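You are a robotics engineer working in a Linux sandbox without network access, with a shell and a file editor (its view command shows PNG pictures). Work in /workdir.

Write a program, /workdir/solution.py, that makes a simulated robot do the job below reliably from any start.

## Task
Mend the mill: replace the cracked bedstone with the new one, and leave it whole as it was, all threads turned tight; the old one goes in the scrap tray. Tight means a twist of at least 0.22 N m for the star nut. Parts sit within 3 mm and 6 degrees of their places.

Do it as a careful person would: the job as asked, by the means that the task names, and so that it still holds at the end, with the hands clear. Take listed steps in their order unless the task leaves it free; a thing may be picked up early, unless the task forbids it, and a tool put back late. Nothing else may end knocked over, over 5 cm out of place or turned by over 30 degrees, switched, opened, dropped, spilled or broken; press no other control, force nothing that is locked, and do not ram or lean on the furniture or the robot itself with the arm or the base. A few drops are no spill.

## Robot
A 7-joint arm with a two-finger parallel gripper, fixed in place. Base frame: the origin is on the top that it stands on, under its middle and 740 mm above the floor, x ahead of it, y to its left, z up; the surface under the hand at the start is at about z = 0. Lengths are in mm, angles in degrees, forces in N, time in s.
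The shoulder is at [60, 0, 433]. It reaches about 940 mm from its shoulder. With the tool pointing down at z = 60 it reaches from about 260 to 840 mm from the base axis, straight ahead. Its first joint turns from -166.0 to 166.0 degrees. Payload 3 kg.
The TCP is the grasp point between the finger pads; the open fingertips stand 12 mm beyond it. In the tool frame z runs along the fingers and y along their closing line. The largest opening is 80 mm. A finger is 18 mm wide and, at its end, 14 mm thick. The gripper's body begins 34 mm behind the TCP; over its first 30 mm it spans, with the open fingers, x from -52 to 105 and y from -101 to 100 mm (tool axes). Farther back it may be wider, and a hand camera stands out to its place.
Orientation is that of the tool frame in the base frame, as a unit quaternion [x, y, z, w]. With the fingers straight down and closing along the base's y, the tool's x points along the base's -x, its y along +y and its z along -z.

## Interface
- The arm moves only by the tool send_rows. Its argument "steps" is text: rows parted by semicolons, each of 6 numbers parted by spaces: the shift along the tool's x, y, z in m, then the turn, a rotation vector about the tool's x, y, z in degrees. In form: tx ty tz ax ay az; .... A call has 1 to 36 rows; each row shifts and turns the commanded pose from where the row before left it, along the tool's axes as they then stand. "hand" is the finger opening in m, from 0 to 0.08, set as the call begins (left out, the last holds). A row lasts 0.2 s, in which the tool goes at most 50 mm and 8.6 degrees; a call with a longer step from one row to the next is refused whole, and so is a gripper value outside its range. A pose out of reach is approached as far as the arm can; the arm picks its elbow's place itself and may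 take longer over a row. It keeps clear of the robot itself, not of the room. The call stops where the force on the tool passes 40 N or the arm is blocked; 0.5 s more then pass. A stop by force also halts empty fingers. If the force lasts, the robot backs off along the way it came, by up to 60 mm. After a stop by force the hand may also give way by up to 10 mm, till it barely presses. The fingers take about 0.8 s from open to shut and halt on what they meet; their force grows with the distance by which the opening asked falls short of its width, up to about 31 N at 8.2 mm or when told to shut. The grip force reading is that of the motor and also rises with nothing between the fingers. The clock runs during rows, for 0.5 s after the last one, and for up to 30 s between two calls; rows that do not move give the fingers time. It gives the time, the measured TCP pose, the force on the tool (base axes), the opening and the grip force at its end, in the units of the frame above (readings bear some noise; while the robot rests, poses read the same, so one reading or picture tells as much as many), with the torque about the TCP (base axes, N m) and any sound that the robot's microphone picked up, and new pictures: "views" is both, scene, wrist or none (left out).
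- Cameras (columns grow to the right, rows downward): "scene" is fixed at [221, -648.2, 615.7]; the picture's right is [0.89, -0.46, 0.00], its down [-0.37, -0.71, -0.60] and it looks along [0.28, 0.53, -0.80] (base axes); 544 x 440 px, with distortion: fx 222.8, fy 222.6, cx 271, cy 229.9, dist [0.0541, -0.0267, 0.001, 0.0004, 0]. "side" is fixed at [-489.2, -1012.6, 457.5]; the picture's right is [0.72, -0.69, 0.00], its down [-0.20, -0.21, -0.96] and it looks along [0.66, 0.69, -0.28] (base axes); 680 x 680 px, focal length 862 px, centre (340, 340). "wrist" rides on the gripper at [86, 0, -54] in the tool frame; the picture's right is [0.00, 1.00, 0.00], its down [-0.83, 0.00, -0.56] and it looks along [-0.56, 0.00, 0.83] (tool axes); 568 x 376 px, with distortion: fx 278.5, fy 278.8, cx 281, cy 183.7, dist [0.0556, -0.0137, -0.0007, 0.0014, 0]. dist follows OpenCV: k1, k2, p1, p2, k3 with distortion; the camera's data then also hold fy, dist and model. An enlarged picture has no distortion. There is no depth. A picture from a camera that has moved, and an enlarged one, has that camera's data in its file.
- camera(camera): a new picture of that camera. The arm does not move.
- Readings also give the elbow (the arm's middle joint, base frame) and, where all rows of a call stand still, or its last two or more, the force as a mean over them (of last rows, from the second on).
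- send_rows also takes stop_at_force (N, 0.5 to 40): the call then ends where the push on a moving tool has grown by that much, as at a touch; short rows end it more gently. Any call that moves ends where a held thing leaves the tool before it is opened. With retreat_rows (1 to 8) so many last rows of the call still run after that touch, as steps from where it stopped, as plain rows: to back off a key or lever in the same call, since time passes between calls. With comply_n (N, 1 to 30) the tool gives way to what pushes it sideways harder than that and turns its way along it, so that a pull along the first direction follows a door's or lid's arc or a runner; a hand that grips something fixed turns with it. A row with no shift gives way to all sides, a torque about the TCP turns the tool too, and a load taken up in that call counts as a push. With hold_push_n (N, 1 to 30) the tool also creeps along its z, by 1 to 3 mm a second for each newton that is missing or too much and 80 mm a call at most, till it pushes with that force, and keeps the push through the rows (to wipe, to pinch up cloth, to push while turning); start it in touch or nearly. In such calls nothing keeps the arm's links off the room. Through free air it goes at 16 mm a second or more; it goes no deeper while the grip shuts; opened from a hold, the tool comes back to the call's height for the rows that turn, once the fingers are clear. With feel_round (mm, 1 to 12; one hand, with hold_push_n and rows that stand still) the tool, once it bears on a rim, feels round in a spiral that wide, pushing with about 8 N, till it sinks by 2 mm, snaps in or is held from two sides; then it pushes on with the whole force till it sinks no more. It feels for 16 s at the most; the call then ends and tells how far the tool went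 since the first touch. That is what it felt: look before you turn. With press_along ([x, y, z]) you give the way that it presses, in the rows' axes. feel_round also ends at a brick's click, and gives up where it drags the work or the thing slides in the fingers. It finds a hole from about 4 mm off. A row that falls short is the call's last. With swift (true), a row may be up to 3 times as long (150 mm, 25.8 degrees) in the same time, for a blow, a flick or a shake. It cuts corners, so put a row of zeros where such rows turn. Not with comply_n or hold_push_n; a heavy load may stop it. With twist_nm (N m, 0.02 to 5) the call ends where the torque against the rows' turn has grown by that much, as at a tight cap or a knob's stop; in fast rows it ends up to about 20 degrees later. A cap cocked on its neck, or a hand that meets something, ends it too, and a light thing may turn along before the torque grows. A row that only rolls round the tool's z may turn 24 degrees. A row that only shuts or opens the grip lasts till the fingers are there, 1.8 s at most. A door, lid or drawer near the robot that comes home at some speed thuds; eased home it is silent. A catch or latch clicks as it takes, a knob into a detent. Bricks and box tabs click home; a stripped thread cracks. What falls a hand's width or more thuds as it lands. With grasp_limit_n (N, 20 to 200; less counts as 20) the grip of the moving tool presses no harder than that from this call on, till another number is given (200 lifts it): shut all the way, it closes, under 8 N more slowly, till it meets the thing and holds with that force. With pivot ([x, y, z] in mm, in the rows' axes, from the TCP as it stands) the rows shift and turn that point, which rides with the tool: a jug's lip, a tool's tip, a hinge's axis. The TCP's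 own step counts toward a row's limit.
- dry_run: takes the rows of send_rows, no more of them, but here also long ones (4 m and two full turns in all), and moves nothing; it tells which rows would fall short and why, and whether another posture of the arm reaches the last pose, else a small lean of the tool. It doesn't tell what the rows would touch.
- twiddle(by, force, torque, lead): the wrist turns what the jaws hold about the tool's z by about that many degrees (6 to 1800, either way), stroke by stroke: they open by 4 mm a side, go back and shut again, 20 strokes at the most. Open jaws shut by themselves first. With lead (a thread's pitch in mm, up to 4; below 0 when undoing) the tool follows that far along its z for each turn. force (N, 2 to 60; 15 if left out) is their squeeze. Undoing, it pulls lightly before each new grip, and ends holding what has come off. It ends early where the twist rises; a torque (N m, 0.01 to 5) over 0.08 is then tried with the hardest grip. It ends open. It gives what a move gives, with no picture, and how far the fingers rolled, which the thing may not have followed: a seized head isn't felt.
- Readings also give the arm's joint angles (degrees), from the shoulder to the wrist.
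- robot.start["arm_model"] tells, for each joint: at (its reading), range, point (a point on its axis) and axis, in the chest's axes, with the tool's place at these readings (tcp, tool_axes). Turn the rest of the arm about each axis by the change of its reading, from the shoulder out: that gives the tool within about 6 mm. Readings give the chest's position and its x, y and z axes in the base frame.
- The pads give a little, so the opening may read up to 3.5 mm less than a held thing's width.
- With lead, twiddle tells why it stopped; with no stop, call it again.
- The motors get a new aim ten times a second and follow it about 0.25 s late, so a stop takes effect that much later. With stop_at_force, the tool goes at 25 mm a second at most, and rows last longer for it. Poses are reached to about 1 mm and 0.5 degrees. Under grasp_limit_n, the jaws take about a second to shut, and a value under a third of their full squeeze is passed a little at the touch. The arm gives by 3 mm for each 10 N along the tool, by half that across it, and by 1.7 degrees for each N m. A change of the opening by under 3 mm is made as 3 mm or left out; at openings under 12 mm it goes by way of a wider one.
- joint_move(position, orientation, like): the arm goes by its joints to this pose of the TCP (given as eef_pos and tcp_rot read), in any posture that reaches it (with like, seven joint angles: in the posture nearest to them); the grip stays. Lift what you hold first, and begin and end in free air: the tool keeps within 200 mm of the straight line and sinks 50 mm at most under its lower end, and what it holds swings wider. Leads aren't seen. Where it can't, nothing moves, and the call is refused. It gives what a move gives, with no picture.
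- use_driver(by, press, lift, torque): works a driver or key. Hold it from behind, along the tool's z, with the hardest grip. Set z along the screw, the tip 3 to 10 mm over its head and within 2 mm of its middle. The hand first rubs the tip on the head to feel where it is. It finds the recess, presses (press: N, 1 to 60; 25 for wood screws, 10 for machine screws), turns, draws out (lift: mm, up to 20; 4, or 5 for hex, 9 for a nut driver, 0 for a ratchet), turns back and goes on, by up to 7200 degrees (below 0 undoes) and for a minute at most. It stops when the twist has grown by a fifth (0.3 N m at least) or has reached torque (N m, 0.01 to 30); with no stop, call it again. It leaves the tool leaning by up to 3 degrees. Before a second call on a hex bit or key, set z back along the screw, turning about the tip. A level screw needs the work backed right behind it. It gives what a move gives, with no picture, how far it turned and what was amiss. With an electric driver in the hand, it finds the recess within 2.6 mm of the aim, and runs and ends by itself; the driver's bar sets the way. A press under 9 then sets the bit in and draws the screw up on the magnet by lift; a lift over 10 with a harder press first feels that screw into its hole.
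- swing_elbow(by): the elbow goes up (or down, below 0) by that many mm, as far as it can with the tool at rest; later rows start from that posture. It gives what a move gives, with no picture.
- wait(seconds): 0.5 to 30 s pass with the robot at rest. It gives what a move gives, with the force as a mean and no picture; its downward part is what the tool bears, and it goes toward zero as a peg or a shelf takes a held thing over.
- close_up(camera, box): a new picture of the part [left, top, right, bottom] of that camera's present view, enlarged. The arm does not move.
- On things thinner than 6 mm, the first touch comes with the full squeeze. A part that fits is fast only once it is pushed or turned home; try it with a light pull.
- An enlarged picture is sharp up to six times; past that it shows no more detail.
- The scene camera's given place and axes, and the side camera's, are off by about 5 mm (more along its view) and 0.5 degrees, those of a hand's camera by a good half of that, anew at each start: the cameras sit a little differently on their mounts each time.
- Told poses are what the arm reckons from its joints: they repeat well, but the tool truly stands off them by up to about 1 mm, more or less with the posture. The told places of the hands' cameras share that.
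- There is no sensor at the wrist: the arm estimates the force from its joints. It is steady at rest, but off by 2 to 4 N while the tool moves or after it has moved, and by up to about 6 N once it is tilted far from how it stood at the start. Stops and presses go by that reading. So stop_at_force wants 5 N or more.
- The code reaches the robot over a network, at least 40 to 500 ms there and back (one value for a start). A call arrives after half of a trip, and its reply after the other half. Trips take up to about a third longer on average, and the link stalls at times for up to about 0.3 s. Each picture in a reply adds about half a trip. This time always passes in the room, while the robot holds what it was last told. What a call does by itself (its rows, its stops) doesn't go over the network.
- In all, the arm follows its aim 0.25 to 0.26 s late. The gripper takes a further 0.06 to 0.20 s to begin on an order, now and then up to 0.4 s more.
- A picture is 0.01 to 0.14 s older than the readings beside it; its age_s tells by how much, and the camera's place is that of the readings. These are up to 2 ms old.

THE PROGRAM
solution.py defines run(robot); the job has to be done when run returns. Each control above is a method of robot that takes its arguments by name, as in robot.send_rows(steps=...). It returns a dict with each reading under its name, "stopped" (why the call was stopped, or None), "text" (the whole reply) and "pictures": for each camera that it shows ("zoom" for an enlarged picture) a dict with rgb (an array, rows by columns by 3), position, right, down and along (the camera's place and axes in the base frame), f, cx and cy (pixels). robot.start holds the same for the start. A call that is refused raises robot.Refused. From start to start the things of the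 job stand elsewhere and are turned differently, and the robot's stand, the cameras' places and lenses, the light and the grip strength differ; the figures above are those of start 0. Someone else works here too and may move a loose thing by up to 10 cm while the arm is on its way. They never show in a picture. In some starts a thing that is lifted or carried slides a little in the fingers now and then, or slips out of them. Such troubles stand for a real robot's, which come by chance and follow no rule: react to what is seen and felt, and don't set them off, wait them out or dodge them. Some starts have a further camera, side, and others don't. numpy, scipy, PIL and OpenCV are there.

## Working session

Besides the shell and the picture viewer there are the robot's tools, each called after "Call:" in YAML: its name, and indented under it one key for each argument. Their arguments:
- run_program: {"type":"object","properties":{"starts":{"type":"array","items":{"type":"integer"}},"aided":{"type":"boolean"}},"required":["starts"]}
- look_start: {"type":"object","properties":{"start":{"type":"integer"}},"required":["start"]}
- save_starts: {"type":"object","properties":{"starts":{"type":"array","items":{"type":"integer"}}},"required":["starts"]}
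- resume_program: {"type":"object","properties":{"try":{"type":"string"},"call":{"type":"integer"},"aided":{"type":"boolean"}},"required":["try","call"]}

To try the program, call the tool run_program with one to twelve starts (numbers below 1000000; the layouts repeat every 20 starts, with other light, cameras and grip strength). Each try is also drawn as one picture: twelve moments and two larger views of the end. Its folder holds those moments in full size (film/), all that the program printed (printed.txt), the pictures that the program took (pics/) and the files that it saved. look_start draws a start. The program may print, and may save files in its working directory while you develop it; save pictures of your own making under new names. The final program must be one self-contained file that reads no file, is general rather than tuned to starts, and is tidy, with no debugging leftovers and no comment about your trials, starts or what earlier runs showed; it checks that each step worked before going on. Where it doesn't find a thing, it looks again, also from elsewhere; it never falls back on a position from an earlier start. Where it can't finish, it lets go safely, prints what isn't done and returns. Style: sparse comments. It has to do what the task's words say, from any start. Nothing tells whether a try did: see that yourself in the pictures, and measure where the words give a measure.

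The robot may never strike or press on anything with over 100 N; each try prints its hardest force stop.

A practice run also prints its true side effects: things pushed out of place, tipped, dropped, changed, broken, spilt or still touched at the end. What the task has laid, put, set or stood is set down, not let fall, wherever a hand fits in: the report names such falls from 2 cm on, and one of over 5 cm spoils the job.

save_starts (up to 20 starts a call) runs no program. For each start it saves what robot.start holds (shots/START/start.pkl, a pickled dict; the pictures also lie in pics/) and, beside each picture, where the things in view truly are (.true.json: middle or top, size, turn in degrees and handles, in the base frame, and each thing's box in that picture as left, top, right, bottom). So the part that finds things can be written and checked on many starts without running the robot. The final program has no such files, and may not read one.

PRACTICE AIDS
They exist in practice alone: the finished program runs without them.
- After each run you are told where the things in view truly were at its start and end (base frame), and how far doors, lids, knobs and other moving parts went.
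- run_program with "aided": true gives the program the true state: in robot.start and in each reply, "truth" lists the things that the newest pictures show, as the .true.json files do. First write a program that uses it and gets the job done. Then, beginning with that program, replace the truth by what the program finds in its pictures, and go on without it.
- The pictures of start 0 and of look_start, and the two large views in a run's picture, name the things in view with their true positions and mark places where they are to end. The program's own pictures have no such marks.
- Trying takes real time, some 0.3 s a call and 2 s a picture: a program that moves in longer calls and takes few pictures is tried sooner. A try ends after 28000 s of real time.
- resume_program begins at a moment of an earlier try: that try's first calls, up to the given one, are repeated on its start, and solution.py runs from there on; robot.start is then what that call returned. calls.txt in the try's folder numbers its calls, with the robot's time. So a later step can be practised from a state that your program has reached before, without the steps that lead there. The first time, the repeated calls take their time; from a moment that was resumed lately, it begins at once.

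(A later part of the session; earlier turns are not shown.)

Call:
run_program:
  starts: [12,3]
  aided: true

```text
start 12: the program ran to its end; ended at 750 s after 393 calls; force stops 0; side effects: none; picture: runs/017_start12/film.png
truly, at the start (base frame, mm): new bedstone middle [563.0, -103.0, 9.0], turned -100.0 degrees; runner stone middle [500.0, 58.0, 81.0], turned 0.0 degrees; mill hopper middle [500.0, 58.0, 92.0], turned 0.0 degrees; mill crank middle [537.0, 58.0, 132.0], turned 0.0 degrees; brass collar middle [500.0, 58.0, 150.0], turned 0.0 degrees; star nut middle [500.0, 58.0, 164.0], turned 0.0 degrees; scrap tray top [810.0, 38.0, 4.0], turned 0.0 degrees; leaflet middle [527.0, 339.0, 133.0], turned 0.0 degrees; peg board middle [210.0, 128.0, 27.0], turned 0.0 degrees
truly, at the end (base frame, mm): new bedstone middle [500.0, 58.0, 64.0], turned -90.0 degrees; runner stone middle [500.0, 58.0, 82.0], turned 0.0 degrees; mill hopper middle [501.0, 59.0, 92.0], turned 0.0 degrees; mill crank middle [537.0, 58.0, 132.0], turned 0.0 degrees; brass collar middle [499.0, 58.0, 150.0], turned 0.0 degrees; star nut middle [500.0, 58.0, 164.0], turned -18.0 degrees; cracked bedstone middle [808.0, 40.0, 13.0], turned -135.0 degrees; scrap tray top [811.0, 38.0, 4.0], turned 0.0 degrees; leaflet middle [527.0, 339.0, 133.0], turned 0.0 degrees; peg board middle [210.0, 128.0, 27.0], turned 0.0 degrees; scrap tray middle [811.0, 38.0, 13.0], turned 0.0 degrees
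The mill is mended.

start 3: the program ran to its end; ended at 760 s after 380 calls; force stops 0; side effects: none; picture: runs/017_start3/film.png
truly, at the start (base frame, mm): new bedstone middle [500.0, 339.0, 9.0], turned 65.0 degrees; runner stone middle [400.0, 258.0, 81.0], turned 0.0 degrees; mill hopper middle [400.0, 258.0, 92.0], turned 0.0 degrees; mill crank middle [437.0, 258.0, 132.0], turned 0.0 degrees; brass collar middle [400.0, 258.0, 150.0], turned 0.0 degrees; star nut middle [400.0, 258.0, 164.0], turned 0.0 degrees; scrap tray top [710.0, 238.0, 4.0], turned 0.0 degrees
truly, at the end (base frame, mm): new bedstone middle [400.0, 258.0, 64.0], turned 0.0 degrees; runner stone middle [400.0, 258.0, 82.0], turned 0.0 degrees; mill hopper middle [399.0, 257.0, 92.0], turned 0.0 degrees; mill crank middle [436.0, 257.0, 132.0], turned -1.0 degrees; brass collar middle [400.0, 258.0, 150.0], turned 2.0 degrees; star nut middle [400.0, 258.0, 164.0], turned -20.0 degrees; cracked bedstone middle [708.0, 238.0, 13.0], turned -135.0 degrees; scrap tray top [710.0, 238.0, 4.0], turned 0.0 degrees; leaflet middle [496.0, 551.0, 133.0], turned 9.0 degrees; peg board middle [110.0, 328.0, 27.0], turned 0.0 degrees; scrap tray middle [710.0, 238.0, 13.0], turned 0.0 degrees
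The mill is mended.
```

```bash
cd /workdir; cat > my/tr.sh <<'E'
#!/bin/sh
# compact view of a trace
grep -v "s move \|s hand \|s views\|PIC\|^ *> \|< lift_off\|< best_grip\|< see_in_hand\|< approach True\|< pick None\|< park None\|< confirm True\|< see_on_spindle \[\|< set_down True\|< locate\|< grasp\|< take_off True\|< refit True\|< put_on None\|< thread_on True" "$1" | sed 's/^ *//; s/stopped in row [0-9]*: the force on the tool changed by as m.*/TOUCH/; s/ Tz .* gap/ gap/; s/ j3 [-0-9.]*//' | grep -v "stop_at_force.* gap [0-9.]* *$" | cut -c1-170
E
chmod +x my/tr.sh; my/tr.sh runs/017_start12/trace.txt
```

```text
SEARCH mill [499.9,57.9,0.0,89.4,0.0,0.0] support 0.76 ERR [-0.1,-0.1,-92.0] yaw -0.6 true tilt 0
FIT mill [498.8,58.1,0.0,90.3,0.0,0.0] support 0.83 ERR [-1.2,0.1,-92.0] yaw 0.3 true tilt 0
FIT crank [499.6,57.9,148.0,360.0,0.0,0.0] support 0.33 ERR [-0.4,-0.0,0.0] yaw 0.0 true tilt 0
< find_mill . [498.8,58.1,0.0,360.3,0.0,0.0][0.0,0.0,0.0,0.0,0.0,0.0]
SEARCH tray [809.6,41.5,0.0,-0.0,0.0,0.0] support 0.87 ERR [-0.4,3.5,-13.0] yaw -0.0 true tilt 0
SEARCH tray [807.8,41.5,0.0,0.2,0.0,0.0] support 0.89 ERR [-2.2,3.5,-13.0] yaw 0.2 true tilt 0
SEARCH tray [809.1,39.1,0.0,0.1,0.0,0.0] support 0.92 ERR [-0.9,1.1,-13.0] yaw 0.1 true tilt 0
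SEARCH tray [797.6,42.4,0.0,-5.7,0.0,0.0] support 0.81 ERR [-12.4,4.4,-13.0] yaw -5.7 true tilt 0
SEARCH stone [563.6,-102.3,20.0,-9.9,0.0,0.0] support 0.77 ERR [0.6,0.7,0.0] yaw 0.1 true tilt 0
SEARCH stone [563.7,-102.5,20.0,77.9,0.0,0.0] support 0.84 ERR [0.7,0.5,0.0] yaw -2.1 true tilt 0
SEARCH stone [563.1,-102.9,20.0,-11.8,0.0,0.0] support 0.85 ERR [0.1,0.1,0.0] yaw -1.8 true tilt 0
SEARCH stone [563.5,-102.5,20.0,-8.1,0.0,0.0] support 0.81 ERR [0.5,0.5,0.0] yaw 1.9 true tilt 0
< survey True [500.2,58.5,0.0,360.1,0.0,0.0][0.8,-1.7,1.8,0.4,0.1,-0.0]
FIT nut [499.2,58.7,167.8,360.2,0.0,0.0] support 0.69 ERR [-0.8,0.7,0.8] yaw 0.2 true tilt 0
50s pause,hand [500.2,58.5,167.5,-59.8,0.0] e [0.4,-0.3,-1.2] F [-1.8,-1.0,-0.9] gap 50.2 
52s pause,hand [500.2,58.5,167.5,-59.8,0.0] e [0.0,-0.6,-1.2] F [-2.0,-1.5,-0.7] gap 35.7 
57s pause,hand [500.2,58.5,168.5,180.2,0.0] e [0.2,0.0,-1.1] F [0.5,1.4,0.3] gap 49.8 
62s pause,hand [500.2,58.5,168.5,-59.8,0.0] e [0.0,-0.3,-0.8] F [-0.8,0.3,0.0] gap 36.1 
66s pause,hand [500.2,58.5,169.5,180.2,0.0] e [0.5,-0.5,-0.8] F [0.3,1.3,0.3] gap 50.2 
71s pause,hand [500.2,58.5,169.5,-59.8,0.0] e [0.4,-0.7,-0.4] F [0.4,-2.0,0.3] gap 35.7 
76s pause,hand [500.2,58.5,170.5,180.2,0.0] e [-0.9,-0.2,-0.2] F [0.9,1.3,0.6] gap 49.8 
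81s pause,hand [500.2,58.5,170.5,-59.8,0.0] e [0.1,-0.1,-0.4] F [-0.4,2.9,-1.3] gap 35.7 
86s pause,hand [500.2,58.5,171.5,180.2,0.0] e [0.5,-0.6,-0.4] F [-0.8,0.3,-1.7] gap 49.8 
90s pause,hand [500.2,58.5,171.5,-59.8,0.0] e [0.3,-0.7,-0.7] F [0.5,0.7,0.0] gap 36.1 
95s pause,hand [500.2,58.5,172.5,180.2,0.0] e [-0.6,-0.3,-0.6] F [-0.9,1.0,-1.0] gap 50.2 
100s pause,hand [500.2,58.5,172.5,-59.8,0.0] e [0.2,-0.4,-0.3] F [0.7,-0.2,0.6] gap 36.1 
105s pause,hand [500.2,58.5,173.5,180.2,0.0] e [-0.5,-0.4,-0.3] F [0.0,0.4,0.1] gap 49.8 
110s pause,hand [500.2,58.5,173.5,-59.8,0.0] e [0.0,-0.5,-0.1] F [-1.3,2.5,0.7] gap 35.7 
115s pause,hand [500.2,58.5,174.5,180.2,0.0] e [-0.7,-0.2,-0.4] F [-0.1,1.4,-0.2] gap 49.8 
120s pause,hand [500.2,58.5,174.5,-59.8,0.0] e [0.1,-0.3,0.1] F [0.1,0.2,-0.3] gap 35.7 
124s pause,hand [500.2,58.5,175.5,180.2,0.0] e [0.0,-0.2,0.1] F [-0.9,2.7,0.4] gap 49.8 
129s pause,hand [500.2,58.5,175.5,-59.8,0.0] e [0.1,-0.4,0.2] F [-1.0,2.9,-1.1] gap 35.7 
134s pause,hand [500.2,58.5,176.5,180.2,0.0] e [0.6,-0.5,0.3] F [-1.8,2.2,-0.9] gap 49.8 
138s pause,hand [500.2,58.5,176.5,-59.8,0.0] e [0.1,-0.5,0.3] F [-1.0,-0.6,-1.1] gap 35.7 
143s pause,hand [500.2,58.5,177.5,180.2,0.0] e [-0.1,-0.2,0.0] F [0.0,1.9,-0.6] gap 35.7 
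FIT nut [502.0,58.4,177.6,180.2,0.5,0.3] support 0.53 ERR [2.0,0.4,0.6] yaw -0.5 true tilt 0
148s step [500.2,58.5,203.0,180.2,0.0] e [0.4,-0.2,0.4] F [0.5,2.1,-1.8] gap 35.7 
< unscrew None 
FIT nut [399.8,-130.9,102.9,-44.9,0.8,0.8] support 0.73 ERR [-0.2,1.1,-0.1] yaw -0.1 true tilt 0
< update_hold None Hold([0.0,0.0,0.0],0.0,0.0)
165s step,stop_at_force [400.9,-132.4,13.3,-44.9,0.0] e [0.3,-0.3,0.0] F [1.6,2.2,-0.5] gap 35.7 TOUCH
167s pause,hand [400.9,-132.4,13.3,-44.9,0.0] e [0.3,-0.3,-0.1] F [1.9,2.2,-1.2] gap 59.7 
168s step [400.9,-132.4,53.3,-44.9,0.0] e [-0.1,-0.5,0.0] F [-0.4,1.6,1.6] gap 59.7 
FIT nut [400.8,-132.2,13.0,-44.5,0.0,0.0] support 0.73 ERR [-0.2,-0.2,0.0] yaw -0.5 true tilt 0
FIT collar [500.1,58.5,159.3,360.1,0.0,0.0] support 0.69 ERR [0.1,0.5,-0.7] yaw 0.1 true tilt 0
182s pause,hand [500.2,58.5,160.0,0.1,0.0] e [0.4,0.1,-0.1] F [0.1,1.2,-0.8] gap 29.3 
FIT collar [499.4,58.6,160.5,0.1,0.8,360.0] support 0.48 ERR [-0.7,0.6,0.5] yaw 0.1 true tilt 0
186s step [500.2,58.5,203.0,0.1,0.0] e [0.2,-0.2,-0.2] F [-0.8,1.5,-0.6] gap 29.3 
FIT collar [430.7,-191.3,102.5,-89.9,0.8,360.0] support 0.80 ERR [0.7,0.9,0.5] yaw 0.1 true tilt 0
< update_hold None Hold([0.4,0.0,-0.2],0.0,360.0)
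199s step,stop_at_force [430.8,-192.5,13.1,-89.9,0.0] e [-0.0,-0.4,0.0] F [-0.3,2.2,0.0] gap 29.3 TOUCH
201s pause,hand [430.8,-192.5,13.1,-89.9,0.0] e [-0.0,-0.4,-0.1] F [-0.2,2.1,-0.8] gap 53.2 
202s step [430.8,-192.5,53.1,-89.9,0.0] e [-0.2,-0.2,-0.3] F [1.8,0.0,-0.2] gap 53.2 
FIT collar [431.1,-192.6,13.0,270.1,0.0,0.0] support 0.93 ERR [0.1,0.4,0.0] yaw 0.1 true tilt 0
FIT crank [498.5,58.5,150.6,359.4,0.0,0.0] support 0.56 ERR [-1.5,0.1,2.6] yaw -0.6 true tilt 1
218s pause,hand [500.2,58.5,148.0,-0.6,0.0] e [0.1,-0.1,-0.3] F [-1.1,2.2,-0.2] gap 22.8 
FIT crank [504.8,58.3,142.6,-0.6,9.6,360.1] support 0.46 ERR [1.7,-0.0,-11.4] yaw -0.5 true tilt 1
223s step [500.2,58.5,253.0,-0.6,0.0] e [-0.6,-0.2,-0.4] F [-0.1,1.0,-2.9] gap 22.8 
FIT crank [700.7,-160.8,144.4,-134.9,35.1,359.2] support 0.85 ERR [-0.5,0.6,0.0] yaw -1.7 true tilt 35
< update_hold None Hold([0.1,0.0,-0.4],0.0,359.2)
239s step,stop_at_force [701.2,-161.3,53.8,-134.9,35.0] e [0.7,-0.6,0.0] F [1.5,0.5,2.8] gap 22.8 TOUCH
241s pause,hand [701.2,-161.3,53.8,-134.9,35.0] e [0.7,-0.5,-0.1] F [1.9,0.7,2.1] gap 46.7 
242s step [701.2,-161.3,93.8,-134.9,35.0] e [0.4,-0.6,0.4] F [0.6,-0.5,0.3] gap 46.7 
FIT crank [701.9,-161.5,54.3,226.0,35.0,0.0] support 0.77 ERR [0.2,0.4,-0.0] yaw -0.0 true tilt 35
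FIT hopper [500.2,58.9,135.7,360.1,0.0,0.0] support 0.83 ERR [0.2,0.9,-0.3] yaw 0.1 true tilt 0
260s pause,hand [500.2,58.5,136.0,0.1,0.0] e [-0.1,-0.7,-0.1] F [1.1,0.8,0.2] gap 53.6 
FIT hopper [500.3,58.1,133.7,0.1,-0.1,360.0] support 0.65 ERR [0.4,0.1,-2.3] yaw 0.1 true tilt 0
265s step [500.2,58.5,276.0,0.1,0.0] e [-0.5,0.0,0.0] F [-0.1,0.9,-2.0] gap 53.6 
FIT hopper [340.9,-222.3,173.4,-44.9,-0.3,360.0] support 0.73 ERR [0.0,-0.4,-2.6] yaw 0.1 true tilt 0
< update_hold None Hold([-0.1,0.0,-0.1],0.0,360.0)
278s step,stop_at_force [340.7,-222.5,85.7,-44.9,0.0] e [0.5,-0.3,0.0] F [1.2,0.3,-0.3] gap 53.6 TOUCH
279s pause,hand [340.7,-222.5,85.7,-44.9,0.0] e [0.5,-0.3,0.0] F [1.4,0.2,-0.7] gap 77.5 
280s step [340.7,-222.5,125.7,-44.9,0.0] e [-0.2,-0.4,0.2] F [1.0,1.9,-0.2] gap 77.5 
FIT hopper [341.1,-222.4,86.0,315.1,0.0,0.0] support 0.83 ERR [0.1,0.6,0.0] yaw 0.1 true tilt 0
FIT runner [500.3,58.9,92.0,360.0,0.0,0.0] support 0.77 ERR [0.3,0.9,-1.0] yaw 0.0 true tilt 0
294s pause,hand [500.2,58.5,92.5,-89.9,45.0] e [0.1,-0.1,0.1] F [2.6,0.8,1.6] gap 55.5 
FIT runner [500.5,60.7,92.8,-89.9,-4.1,450.1] support 0.82 ERR [0.5,1.9,-0.2] yaw 0.2 true tilt 0
300s step [500.2,58.5,210.0,-89.9,45.0] e [-0.3,-0.1,-0.1] F [0.9,1.1,-1.6] gap 55.5 
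FIT runner [400.3,-41.1,109.0,-89.9,0.5,450.1] support 0.88 ERR [0.3,1.0,-1.0] yaw 0.3 true tilt 0
< update_hold None Hold([-2.1,0.0,-0.7],40.3,450.1)
311s step,stop_at_force [400.1,-39.9,19.7,-89.9,40.3] e [-0.1,-1.0,0.0] F [2.4,1.4,0.7] gap 55.5 TOUCH
313s pause,hand [400.1,-39.9,19.7,-89.9,40.3] e [0.2,-0.2,0.0] F [3.0,1.2,1.8] gap 79.4 
314s step [400.1,-39.9,59.7,-89.9,40.3] e [-0.3,0.1,0.2] F [1.4,-0.4,-0.6] gap 79.4 
FIT runner [400.3,-40.3,20.0,359.9,0.0,0.0] support 0.84 ERR [0.3,0.7,0.0] yaw -0.1 true tilt 0
FIT old [500.5,58.9,81.4,357.9,0.0,0.0] support 0.77 ERR [0.5,0.9,6.4] yaw -2.1 true tilt 0
329s pause,hand [500.2,58.5,74.5,-89.9,45.0] e [-0.2,-0.9,-0.1] F [1.2,1.4,0.6] gap 55.1 
FIT old [500.1,62.9,77.0,-89.9,-7.2,449.6] support 0.71 ERR [0.1,3.5,2.1] yaw -0.3 true tilt 0
334s step [500.2,58.5,210.0,-89.9,45.0] e [-0.7,-0.4,0.2] F [1.1,1.2,-0.1] gap 55.1 
FIT old [809.0,38.6,120.5,135.1,-12.0,449.9] support 0.93 ERR [0.4,0.2,-0.3] yaw -0.1 true tilt 12
< update_hold None Hold([0.7,0.0,0.4],45.0,449.9)
352s step,stop_at_force [809.3,39.2,29.3,135.1,33.0] e [0.8,0.0,0.0] F [-0.7,-1.0,-0.4] gap 55.1 TOUCH
354s pause,hand [809.3,39.2,29.3,135.1,33.0] e [0.3,0.0,-0.1] F [-0.4,-1.0,-0.4] gap 80.2 
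355s step [809.3,39.2,69.3,135.1,33.0] e [0.0,-0.2,-0.1] F [-1.7,1.0,1.5] gap 80.2 
FIT old [808.2,40.0,24.0,584.9,0.0,0.0] support 0.94 ERR [0.2,0.0,0.0] yaw -0.1 true tilt 0
FIT tray [812.0,38.1,0.0,0.2,0.0,0.0] support 0.93 ERR [1.0,0.1,-13.0] yaw 0.2 true tilt 0
< put_in_tray None 
< scrap True 
FIT stone [563.2,-102.6,20.0,-9.8,0.0,0.0] support 0.92 ERR [0.2,0.4,-0.0] yaw 0.2 true tilt 0
380s pause,hand [563.2,-102.6,20.0,-119.9,45.0] e [0.7,-0.6,-0.1] F [0.7,-0.3,2.3] gap 55.1 
FIT stone [564.1,-103.1,19.8,-119.9,-0.6,109.6] support 0.95 ERR [0.1,0.8,-0.2] yaw -0.3 true tilt 0
384s step [563.2,-102.6,80.0,-119.9,45.0] e [0.2,-0.6,-0.8] F [0.4,0.6,0.1] gap 55.1 
FIT stone [500.6,58.0,212.3,-110.0,-0.6,109.9] support 0.86 ERR [0.5,0.9,0.3] yaw -0.1 true tilt 0
< update_hold None Hold([0.2,0.0,0.1],45.0,109.9)
398s step,stop_at_force [500.1,58.3,74.2,-109.8,45.0] e [-0.1,-0.0,0.0] F [2.4,4.1,0.4] gap 55.1 TOUCH
399s pause,hand [500.1,58.3,74.2,-109.8,45.0] e [-0.4,-1.1,0.2] F [2.4,2.9,-1.1] gap 79.0 
402s step [500.1,58.3,225.0,-109.8,45.0] e [-0.4,-0.9,-0.4] F [2.3,1.8,0.4] gap 79.0 
FIT stone [500.2,59.0,76.8,-0.8,0.0,0.0] support 0.80 ERR [0.2,1.0,1.8] yaw -0.8 true tilt 0
FIT runner [400.6,-40.2,20.0,360.1,0.0,0.0] support 0.84 ERR [0.6,0.8,0.0] yaw 0.1 true tilt 0
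419s pause,hand [400.6,-40.2,20.0,-89.9,45.0] e [0.3,-1.2,0.2] F [2.6,0.2,-1.1] gap 55.5 
FIT runner [401.0,-40.2,19.5,-89.9,-0.1,449.9] support 0.92 ERR [-0.0,0.7,-0.5] yaw -0.0 true tilt 0
423s step [400.6,-40.2,80.0,-89.9,45.0] e [0.3,-1.2,-0.3] F [1.2,2.6,0.1] gap 55.5 
<! put_on Slipped('the runner stone slips out of the fingers')
<! refit Slipped('the runner stone slips out of the fingers')
427s pause,hand [410.5,-32.9,225.0,-89.9,44.7] e [0.3,0.2,0.0] F [1.9,-1.0,-0.9] gap 79.4 
428s step [410.5,-32.9,225.0,-89.9,44.7] e [0.3,0.2,0.0] F [1.8,-1.0,-0.9] gap 79.4 
SEARCH runner [398.5,-41.4,20.0,354.3,0.0,0.0] support 0.83 ERR [0.5,0.6,-0.0] yaw 0.3 true tilt 0
< find None [398.5,-41.4,20.0,354.3,0.0,0.0]
< after_slip None 
FIT runner [398.3,-41.4,20.0,354.4,0.0,0.0] support 0.85 ERR [0.3,0.6,0.0] yaw 0.4 true tilt 0
450s pause,hand [398.3,-41.4,20.0,-119.9,45.0] e [0.1,-0.3,0.0] F [1.5,-0.1,1.8] gap 55.5 
FIT runner [398.4,-41.8,20.2,-119.9,2.1,474.1] support 0.91 ERR [0.6,0.6,0.2] yaw 0.2 true tilt 0
454s step [398.3,-41.4,80.0,-119.9,45.0] e [-0.8,0.1,0.4] F [3.0,-0.3,-0.3] gap 55.5 
FIT runner [499.9,59.0,211.8,-114.2,-2.0,474.9] support 0.90 ERR [0.7,0.7,-0.1] yaw -0.3 true tilt 3
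< update_hold None Hold([-0.6,0.0,1.1],49.2,474.9)
466s step,stop_at_force [500.0,58.1,93.2,-114.7,49.2] e [-0.3,0.0,0.0] F [0.5,-0.6,1.1] gap 55.5 TOUCH
468s pause,hand [500.0,58.1,93.2,-114.7,49.2] e [-0.3,0.0,0.0] F [0.5,-0.1,0.7] gap 79.4 
470s step [500.0,58.1,225.0,-114.7,49.2] e [-0.5,-0.3,0.0] F [1.3,0.3,0.5] gap 79.4 
FIT runner [499.8,58.7,92.5,360.3,0.0,0.0] support 0.75 ERR [0.8,0.7,-0.5] yaw 0.3 true tilt 0
FIT hopper [340.9,-222.3,86.0,315.1,0.0,0.0] support 0.84 ERR [-0.1,0.7,0.0] yaw 0.1 true tilt 0
488s pause,hand [340.9,-222.3,86.0,-44.9,0.0] e [-0.7,0.0,0.3] F [-0.6,1.4,0.2] gap 53.6 
FIT hopper [341.3,-222.9,83.4,-44.9,-0.2,360.0] support 0.75 ERR [0.4,-0.0,-2.6] yaw 0.1 true tilt 0
492s step [340.9,-222.3,146.0,-44.9,0.0] e [-0.6,0.6,0.6] F [-1.4,1.3,-2.6] gap 53.6 
FIT hopper [500.4,58.9,278.6,0.1,-0.1,360.0] support 0.70 ERR [0.5,0.9,-0.4] yaw 0.1 true tilt 0
< update_hold None Hold([-0.3,0.0,-2.0],-0.0,360.0)
507s step,stop_at_force [499.8,58.5,136.3,0.1,-0.0] e [-0.1,-0.1,0.0] F [-2.6,0.3,0.3] gap 53.6 TOUCH
509s pause,hand [499.8,58.5,136.3,0.1,-0.0] e [-0.1,-0.2,0.0] F [-2.2,0.1,0.1] gap 77.5 
511s step [499.8,58.5,225.0,0.1,-0.0] e [-1.2,0.0,0.0] F [0.6,0.0,-2.3] gap 77.5 
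FIT hopper [501.0,59.2,135.5,360.1,0.0,0.0] support 0.84 ERR [0.0,0.2,-0.5] yaw 0.1 true tilt 0
FIT crank [702.2,-161.7,54.3,226.0,35.0,0.0] support 0.80 ERR [0.5,0.1,-0.0] yaw -0.0 true tilt 35
529s pause,hand [702.2,-161.7,54.3,-134.0,35.0] e [-0.3,-0.2,1.0] F [0.7,-1.9,-0.5] gap 22.4 
FIT crank [702.3,-161.8,54.5,-134.0,34.9,360.1] support 0.79 ERR [0.6,-0.0,0.2] yaw 0.0 true tilt 35
534s step [702.2,-161.7,114.3,-134.0,35.0] e [-0.5,-0.1,0.4] F [1.9,0.4,-0.7] gap 22.4 
FIT crank [499.2,58.7,256.6,0.1,2.3,360.4] support 0.77 ERR [-0.5,1.0,0.1] yaw 0.5 true tilt 3
< update_hold None Hold([-0.7,0.0,1.0],-2.4,360.4)
549s step,stop_at_force [499.4,58.5,148.6,-0.3,-2.4] e [-0.2,0.3,0.0] F [0.7,1.7,-1.7] gap 22.4 TOUCH
551s pause,hand [499.4,58.5,148.6,-0.3,-2.4] e [-0.2,0.3,0.0] F [0.9,1.7,-1.3] gap 46.7 
553s step [499.4,58.5,225.0,-0.3,-2.4] e [-1.1,0.2,0.1] F [-1.9,-0.4,-2.8] gap 46.7 
FIT crank [498.4,58.6,150.7,359.1,0.0,0.0] support 0.53 ERR [-1.6,0.1,2.7] yaw -0.9 true tilt 0
FIT collar [431.5,-192.4,13.0,270.1,0.0,0.0] support 0.88 ERR [0.5,0.6,0.0] yaw 0.1 true tilt 0
571s pause,hand [431.5,-192.4,13.0,-89.9,0.0] e [-0.5,-0.2,0.5] F [-1.0,-0.2,-0.4] gap 29.3 
FIT collar [431.3,-191.8,13.1,-89.9,0.4,360.0] support 0.86 ERR [0.3,1.2,0.1] yaw 0.1 true tilt 0
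575s step [431.5,-192.4,73.0,-89.9,0.0] e [-1.0,-0.1,0.1] F [-0.3,2.6,-2.2] gap 29.3 
FIT collar [499.1,58.9,206.3,0.1,-0.2,360.0] support 0.75 ERR [-0.8,0.9,0.3] yaw 0.1 true tilt 0
< update_hold None Hold([0.3,0.0,0.5],0.0,360.0)
586s step,stop_at_force [500.4,58.5,159.8,0.1,0.0] e [-1.0,0.0,0.0] F [-1.0,2.0,1.8] gap 29.3 TOUCH
588s pause,hand [500.4,58.5,159.8,0.1,0.0] e [-1.0,-0.1,-0.1] F [-0.8,2.1,1.5] gap 53.2 
590s step [500.4,58.5,225.0,0.1,0.0] e [-0.7,-0.2,0.5] F [0.7,1.7,-1.0] gap 53.2 
FIT collar [499.6,58.6,159.3,360.1,0.0,0.0] support 0.69 ERR [-0.4,0.6,-0.7] yaw 0.1 true tilt 0
FIT nut [400.8,-132.3,13.0,-43.9,0.0,0.0] support 0.74 ERR [-0.2,-0.3,0.0] yaw 0.1 true tilt 0
606s pause,hand [400.8,-132.3,13.0,16.1,0.0] e [-1.2,-0.3,0.3] F [-2.2,0.9,-1.5] gap 35.7 
FIT nut [393.4,-134.3,16.6,16.1,2.9,0.3] support 0.73 ERR [-7.8,-2.3,3.6] yaw 0.4 true tilt 0
611s step [400.8,-132.3,73.0,16.1,0.0] e [-1.2,-0.4,0.5] F [0.5,0.9,-2.4] gap 35.7 
FIT nut [498.6,58.7,206.8,0.1,0.8,-0.4] support 0.71 ERR [-1.5,0.7,0.8] yaw -0.2 true tilt 0
< update_hold None Hold([-1.2,0.0,0.3],0.0,0.0)
621s step,stop_at_force [499.0,58.5,177.0,0.1,0.0] e [-0.4,-0.1,0.0] F [-0.3,1.2,-0.6] gap 35.7 TOUCH
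623s pause,hand [499.0,58.5,177.0,0.1,0.0] e [-0.4,-0.1,0.0] F [0.0,0.6,-0.8] gap 59.7 
624s step [499.0,58.5,225.0,0.1,0.0] e [-1.2,-0.3,0.7] F [0.7,2.1,-1.6] gap 59.7 
FIT nut [499.4,58.7,176.8,0.1,0.0,0.0] support 0.72 ERR [-0.6,0.7,0.8] yaw 0.1 true tilt 0
628s pause,hand [500.2,58.5,225.0,0.1,0.0] e [-0.7,-0.7,0.4] F [0.5,1.5,-1.2] gap 49.8 
633s pause,hand [500.2,58.5,176.5,180.1,0.0] e [-0.4,-0.2,0.3] F [-0.5,0.6,-0.7] gap 35.7 
636s twist_nm [500.2,58.5,175.5,-59.9,0.0] e [0.1,-0.6,0.3] F [2.5,1.7,0.7] gap 35.7 
638s pause,hand [500.2,58.5,175.5,-59.9,0.0] e [-0.8,-0.3,0.2] F [0.6,2.0,0.7] gap 49.8 
643s pause,hand [500.2,58.5,175.5,180.1,0.0] e [-0.6,-0.4,-0.1] F [-0.4,0.4,-0.6] gap 35.7 
646s twist_nm [500.2,58.5,174.5,-59.9,0.0] e [0.1,-0.6,-0.1] F [3.7,-2.2,-1.0] gap 35.7 
647s pause,hand [500.2,58.5,174.5,-59.9,0.0] e [-0.9,-0.2,-0.2] F [1.0,-1.3,-1.5] gap 49.8 
652s pause,hand [500.2,58.5,174.5,180.1,0.0] e [-0.8,-0.1,-0.1] F [-0.4,1.5,0.9] gap 35.7 
655s twist_nm [500.2,58.5,173.5,-59.9,0.0] e [0.1,-0.8,-0.4] F [3.9,1.3,-0.8] gap 35.7 
657s pause,hand [500.2,58.5,173.5,-59.9,0.0] e [-0.8,-0.2,-0.2] F [0.5,1.4,-0.5] gap 49.8 
662s pause,hand [500.2,58.5,173.5,180.1,0.0] e [-0.7,-0.2,0.1] F [-1.3,0.7,-1.1] gap 35.7 
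664s twist_nm [500.2,58.5,172.5,-59.9,0.0] e [-0.1,-0.6,0.1] F [4.8,0.4,-0.8] gap 35.7 
666s pause,hand [500.2,58.5,172.5,-59.9,0.0] e [-0.7,-0.3,0.0] F [2.1,0.8,-1.4] gap 49.8 
671s pause,hand [500.2,58.5,172.5,180.1,0.0] e [-0.5,-0.2,-0.2] F [1.5,3.5,-2.4] gap 35.7 
675s twist_nm [500.2,58.5,171.5,-59.9,0.0] e [0.1,-0.7,-0.1] F [3.1,1.8,-0.3] gap 35.7 
677s pause,hand [500.2,58.5,171.5,-59.9,0.0] e [-0.9,0.0,-0.2] F [0.7,3.3,0.3] gap 49.8 
681s pause,hand [500.2,58.5,171.5,180.1,0.0] e [-0.7,0.0,-0.5] F [-0.6,4.9,0.8] gap 36.1 
684s twist_nm [500.2,58.5,170.5,-59.9,0.0] e [-0.1,-0.5,-0.4] F [2.8,2.8,-2.7] gap 36.1 
686s pause,hand [500.2,58.5,170.5,-59.9,0.0] e [-0.9,-0.3,-0.3] F [-0.4,3.2,-2.1] gap 50.2 
691s pause,hand [500.2,58.5,170.5,180.1,0.0] e [-0.8,-0.3,0.2] F [-0.2,2.0,-0.9] gap 35.7 
694s twist_nm [500.2,58.5,169.5,-59.9,0.0] e [0.1,-0.7,0.0] F [3.6,-0.1,-0.9] gap 35.7 
742s twiddle 475.0 [500.5,58.7,168.1,40.1,0.5] e [0.0,0.0,0.0] F [-0.9,3.1,-0.3] gap 55.1 the twist at the wrist rose to the torque asked for
744s pause,hand [500.5,58.7,168.1,40.1,0.5] e [0.0,0.0,0.0] F [-0.9,3.1,-0.3] gap 50.2 
FIT nut [499.6,58.5,167.7,-17.4,0.0,0.0] support 0.65 ERR [-0.4,0.5,0.7] yaw 0.6 true tilt 0
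< screw_on True 
```

View /workdir/runs/017_start3/film.png

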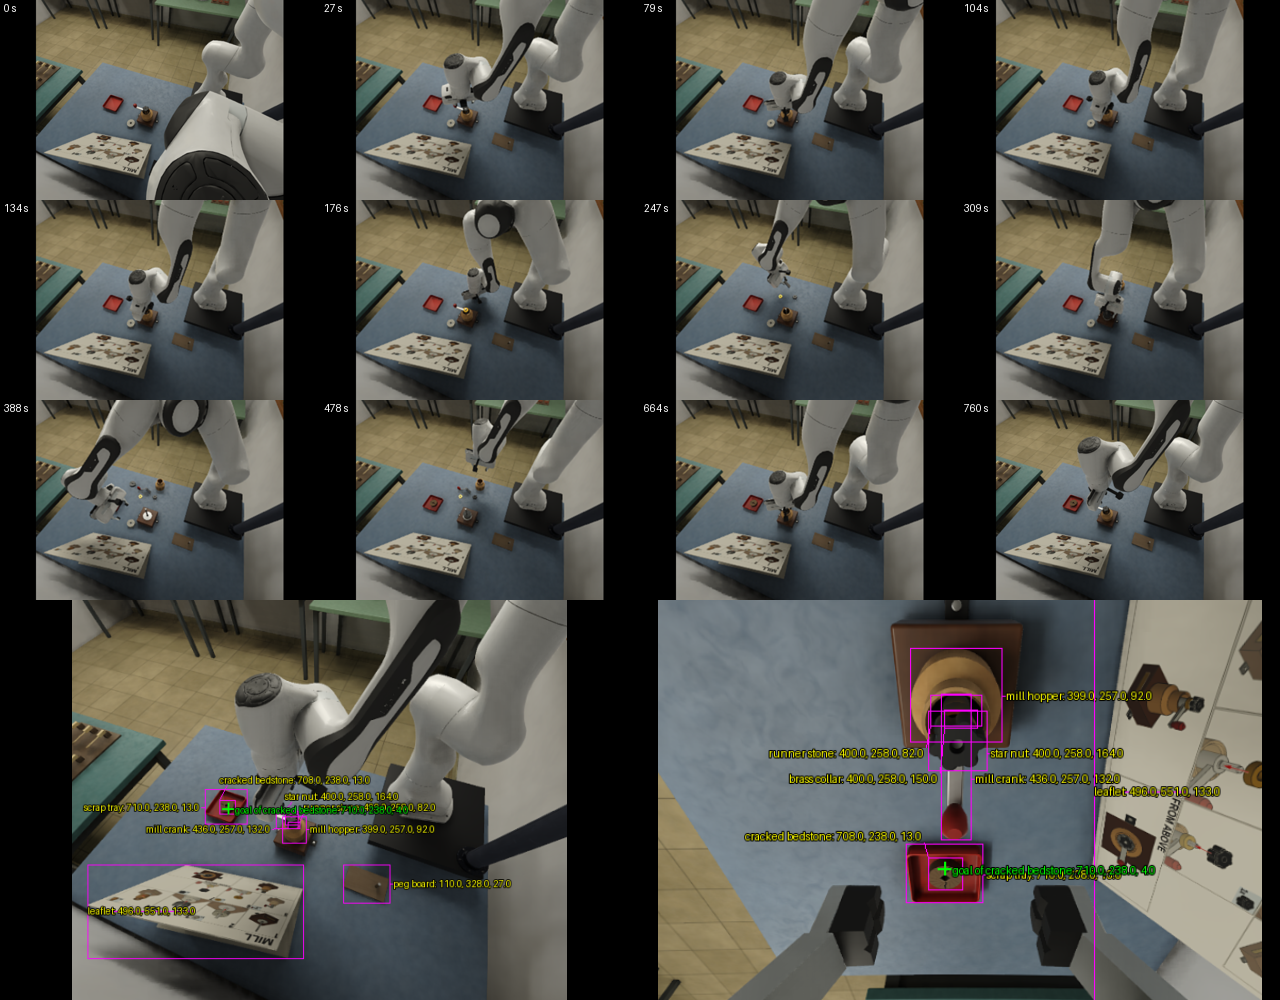

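```bash
cd /workdir && ls && ls src my runs | head -120 && wc -l src/*.py && cat src/a_arm.py
```

```text
__pycache__
my
pics
runs
shots
solution.py
src
start0
my:
a_arm_old.py
build.sh
col.py
ds.py
e1.py
e2.py
e3.py
e4.py
e5.py
e6.py
e7.py
e8.py
e9.py
geo.py
lay.py
lib0.py
lib1.py
mounts.pkl
sheet.py
sheet_scene0.png
sheet_scene1.png
sheet_side0.png
sheet_side1.png
sheet_wrist0.png
sheet_wrist1.png
t.png
t1.py
t10.py
t11.py
t12.py
t13.py
t14.py
t15.py
t16.py
t17.py
t1b.py
t2.png
t2.py
t3.py
t4.py
t5.py
t6.py
t7.py
t8.py
t9.py
tile.py
tr.sh
vt.py

runs:
002_start1
003_start12
004_start12
005_start12
006_start12
007_start12
008_start12
009_start12
010_start12
011_start13
011_start14
011_start5
012_start12
013_start12
014_start12
015_start0
015_start11
015_start13
015_start14
015_start17
015_start3
015_start5
015_start8
016_start14
017_start12
017_start3

src:
a_arm.py
b_shapes.py
c_view.py
d_job.py
m1.py
z_log.py
  199 src/a_arm.py
   96 src/b_shapes.py
  165 src/c_view.py
  593 src/d_job.py
  380 src/m1.py
   64 src/z_log.py
 1497 total
"""Replaces the mill's cracked bedstone, guided by the wrist camera and by touch."""
from contextlib import suppress
from dataclasses import dataclass, replace

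import cv2
import numpy as np
from scipy.optimize import least_squares
from scipy.spatial.transform import Rotation

FIRST_AXIS = np.array([60.0, 0.0])
UP = np.array([0.0, 0.0, 1.0])
STILL = [0.0] * 6


class Trouble(Exception):
    pass


class Slipped(Trouble):
    pass


def spin(degrees):
    return Rotation.from_euler('z', degrees, degrees=True)


def tipped(yaw, tilt):
    return spin(yaw) * Rotation.from_euler('y', tilt, degrees=True)


def heading(degrees):
    return np.array([np.cos(np.radians(degrees)), np.sin(np.radians(degrees))])


def bearing(vector):
    return float(np.degrees(np.arctan2(vector[1], vector[0])))


def wrap(angle, period=360.0):
    return (angle + period / 2) % period - period / 2


def lattice(*axes):
    return np.stack(np.meshgrid(*axes, indexing='ij'), -1).reshape(-1, len(axes)).astype(float)


def span(half, step):
    return step * np.arange(-round(half / step), round(half / step) + 1)


# A hand pose is [x, y, z, yaw, lean]. At yaw 0 the wrist camera is on the -x side;
# a positive lean tips the hand's body toward the yaw and lifts the camera.
def attitude(yaw, lean):
    return tipped(yaw, lean) * Rotation.from_quat([0, 1, 0, 0])


def azimuth(place):
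    return bearing(place[:2] - FIRST_AXIS)


def radius(place):
    return np.linalg.norm(place[:2] - FIRST_AXIS)


def easy_yaw(place, yaw, period=360.0):
    """The equivalent yaw nearest to the middle of the wrist's range at that place."""
    middle = azimuth(place) + 45
    return middle + wrap(yaw - middle, period)


def raised(pose, by):
    return np.array([*pose[:2], pose[2] + by, *pose[3:]], float)


def at_height(pose, z):
    return raised(pose, z - pose[2])


def within_reach(pose):
    return np.array([*(FIRST_AXIS + np.clip(radius(pose), 300, 690) * heading(azimuth(pose))), *pose[2:]])


def rows_between(a, b, step, turn, roll):
    d = b - a
    only_rolls = np.linalg.norm(d[:3]) < abs(d[3]) / 220 and max(abs(a[4]), abs(b[4])) < 0.01
    count = int(np.ceil(max(np.linalg.norm(d[:3]) / step, np.hypot(d[3], d[4]) / (roll if only_rolls else turn)) - 1e-4))
    poses = np.linspace(a, b, count + 1)
    rows = []
    for p, q in zip(poses, poses[1:]):
        back = attitude(*p[3:]).inv()
        rows.append([*back.apply(q[:3] - p[:3]) / 1000, *(back * attitude(*q[3:])).as_rotvec(degrees=True)])
    return rows


def as_text(rows):
    return '; '.join(' '.join(f'{value:.7f}' for value in row) for row in rows)


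class Arm:
    """Moves by absolute poses. `aim` follows the commanded pose, from which the robot's rows start."""

    def __init__(self, robot):
        self.robot = robot
        self.reply = robot.start
        self.resync()

    @property
    def position(self):
        return np.array(self.reply['eef_pos'], float)

    @property
    def rotation(self):
        return Rotation.from_quat(self.reply['tcp_rot'])

    @property
    def gap(self):
        return self.reply['finger_gap']

    def resync(self):
        axes = self.rotation.as_matrix()
        by_joints = azimuth(self.position) - self.reply['joint angles'][6]
        yaw = by_joints + wrap(bearing(axes[:, 1]) - 90 - by_joints)
        self.aim = np.array([*self.position, yaw, np.degrees(np.arcsin(axes[2, 0]))])
        straighten = (self.rotation.inv() * attitude(*self.aim[3:])).as_rotvec(degrees=True)
        count = int(np.linalg.norm(straighten) / 8) + 1
        self.owed = [[0, 0, 0, *straighten / count]] * count

    def path(self, poses, *limits):
        stops = [self.aim, *(np.asarray(pose, float) for pose in poses)]
        return self.owed + [row for a, b in zip(stops, stops[1:]) for row in rows_between(a, b, *limits)]

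    def reaches(self, *poses):
        try:
            return 'fall short' not in self.robot.dry_run(steps=as_text(self.path(poses, 400, 45, 45) + [STILL]))['text']
        except self.robot.Refused:
            return False

    def move(self, *poses, step=40.0, roll=23.9, pause=0, **options):
        """Goes through the poses. False if a touch or a slip stopped the arm."""
        rows = self.path(poses, step, min(roll, 8.0), roll) + [STILL] * pause or [STILL]
        for first in range(0, len(rows), 36):
            self.reply = self.robot.send_rows(steps=as_text(rows[first:first + 36]), **options)
            if self.reply['stopped']:
                break
        began, goal = self.aim, np.array(poses[-1] if poses else self.aim, float)
        way = goal - began
        if not self.reply['stopped']:
            self.aim, self.owed = goal, []
        elif 'on the row' in self.reply['stopped'] and len(poses) == 1 and np.abs(way[:3]).max() > 3 * np.abs(way[3:]).max():
            self.aim, self.owed = began + way * ((self.position - began[:3]) @ way[:3]) / (way[:3] @ way[:3]), []
        else:
            self.resync()
        return not self.reply['stopped']

    def is_at(self, pose, within):
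        askew = (self.rotation.inv() * attitude(*pose[3:])).magnitude()
        return np.linalg.norm(self.position - pose[:3]) < within and np.degrees(askew) < 0.7 * within

    def go(self, *poses, within=3.0, **options):
        """Goes through free air and makes sure of arriving. False if the arm was stopped."""
        goal = np.asarray(poses[-1], float)
        for attempt in range(3):
            if not self.move(*poses, **options):
                return False
            if self.is_at(goal, within if attempt == 0 else 3.0):
                return True
            self.resync()
            self.lift_elbow()
            poses = [goal]
        raise Trouble('the arm does not reach where it has to go')

    def lower(self, pose, beyond=0.0, force=8.0):
        """Feels its way down to a pose, slowly at the end. Gives the height left over."""
        if self.aim[2] > pose[2] + 8:
            for _ in range(2):
                if self.move(raised(pose, 6), stop_at_force=force):
                    break
            else:
                return self.position[2] - pose[2]
        self.move(raised(pose, -beyond), step=2.5, stop_at_force=force)
        return self.position[2] - pose[2]

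    def press(self, *poses, **options):
        down = self.rotation.inv().apply(-UP).tolist()
        self.move(*poses, roll=2.0, pause=3, hold_push_n=10, press_along=down, **options)
        self.resync()

    def jaws(self, opening):
        self.move(pause=3, hand=min(opening, 80) / 1000)

    def lift_elbow(self):
        if abs(self.reply['joint angles'][2]) > 15:
            with suppress(self.robot.Refused):
                self.reply = self.robot.swing_elbow(by=150)

    def twiddle(self, **options):
        self.reply = self.robot.twiddle(**options)
        self.resync()
        return self.reply['stopped'] or ''
```

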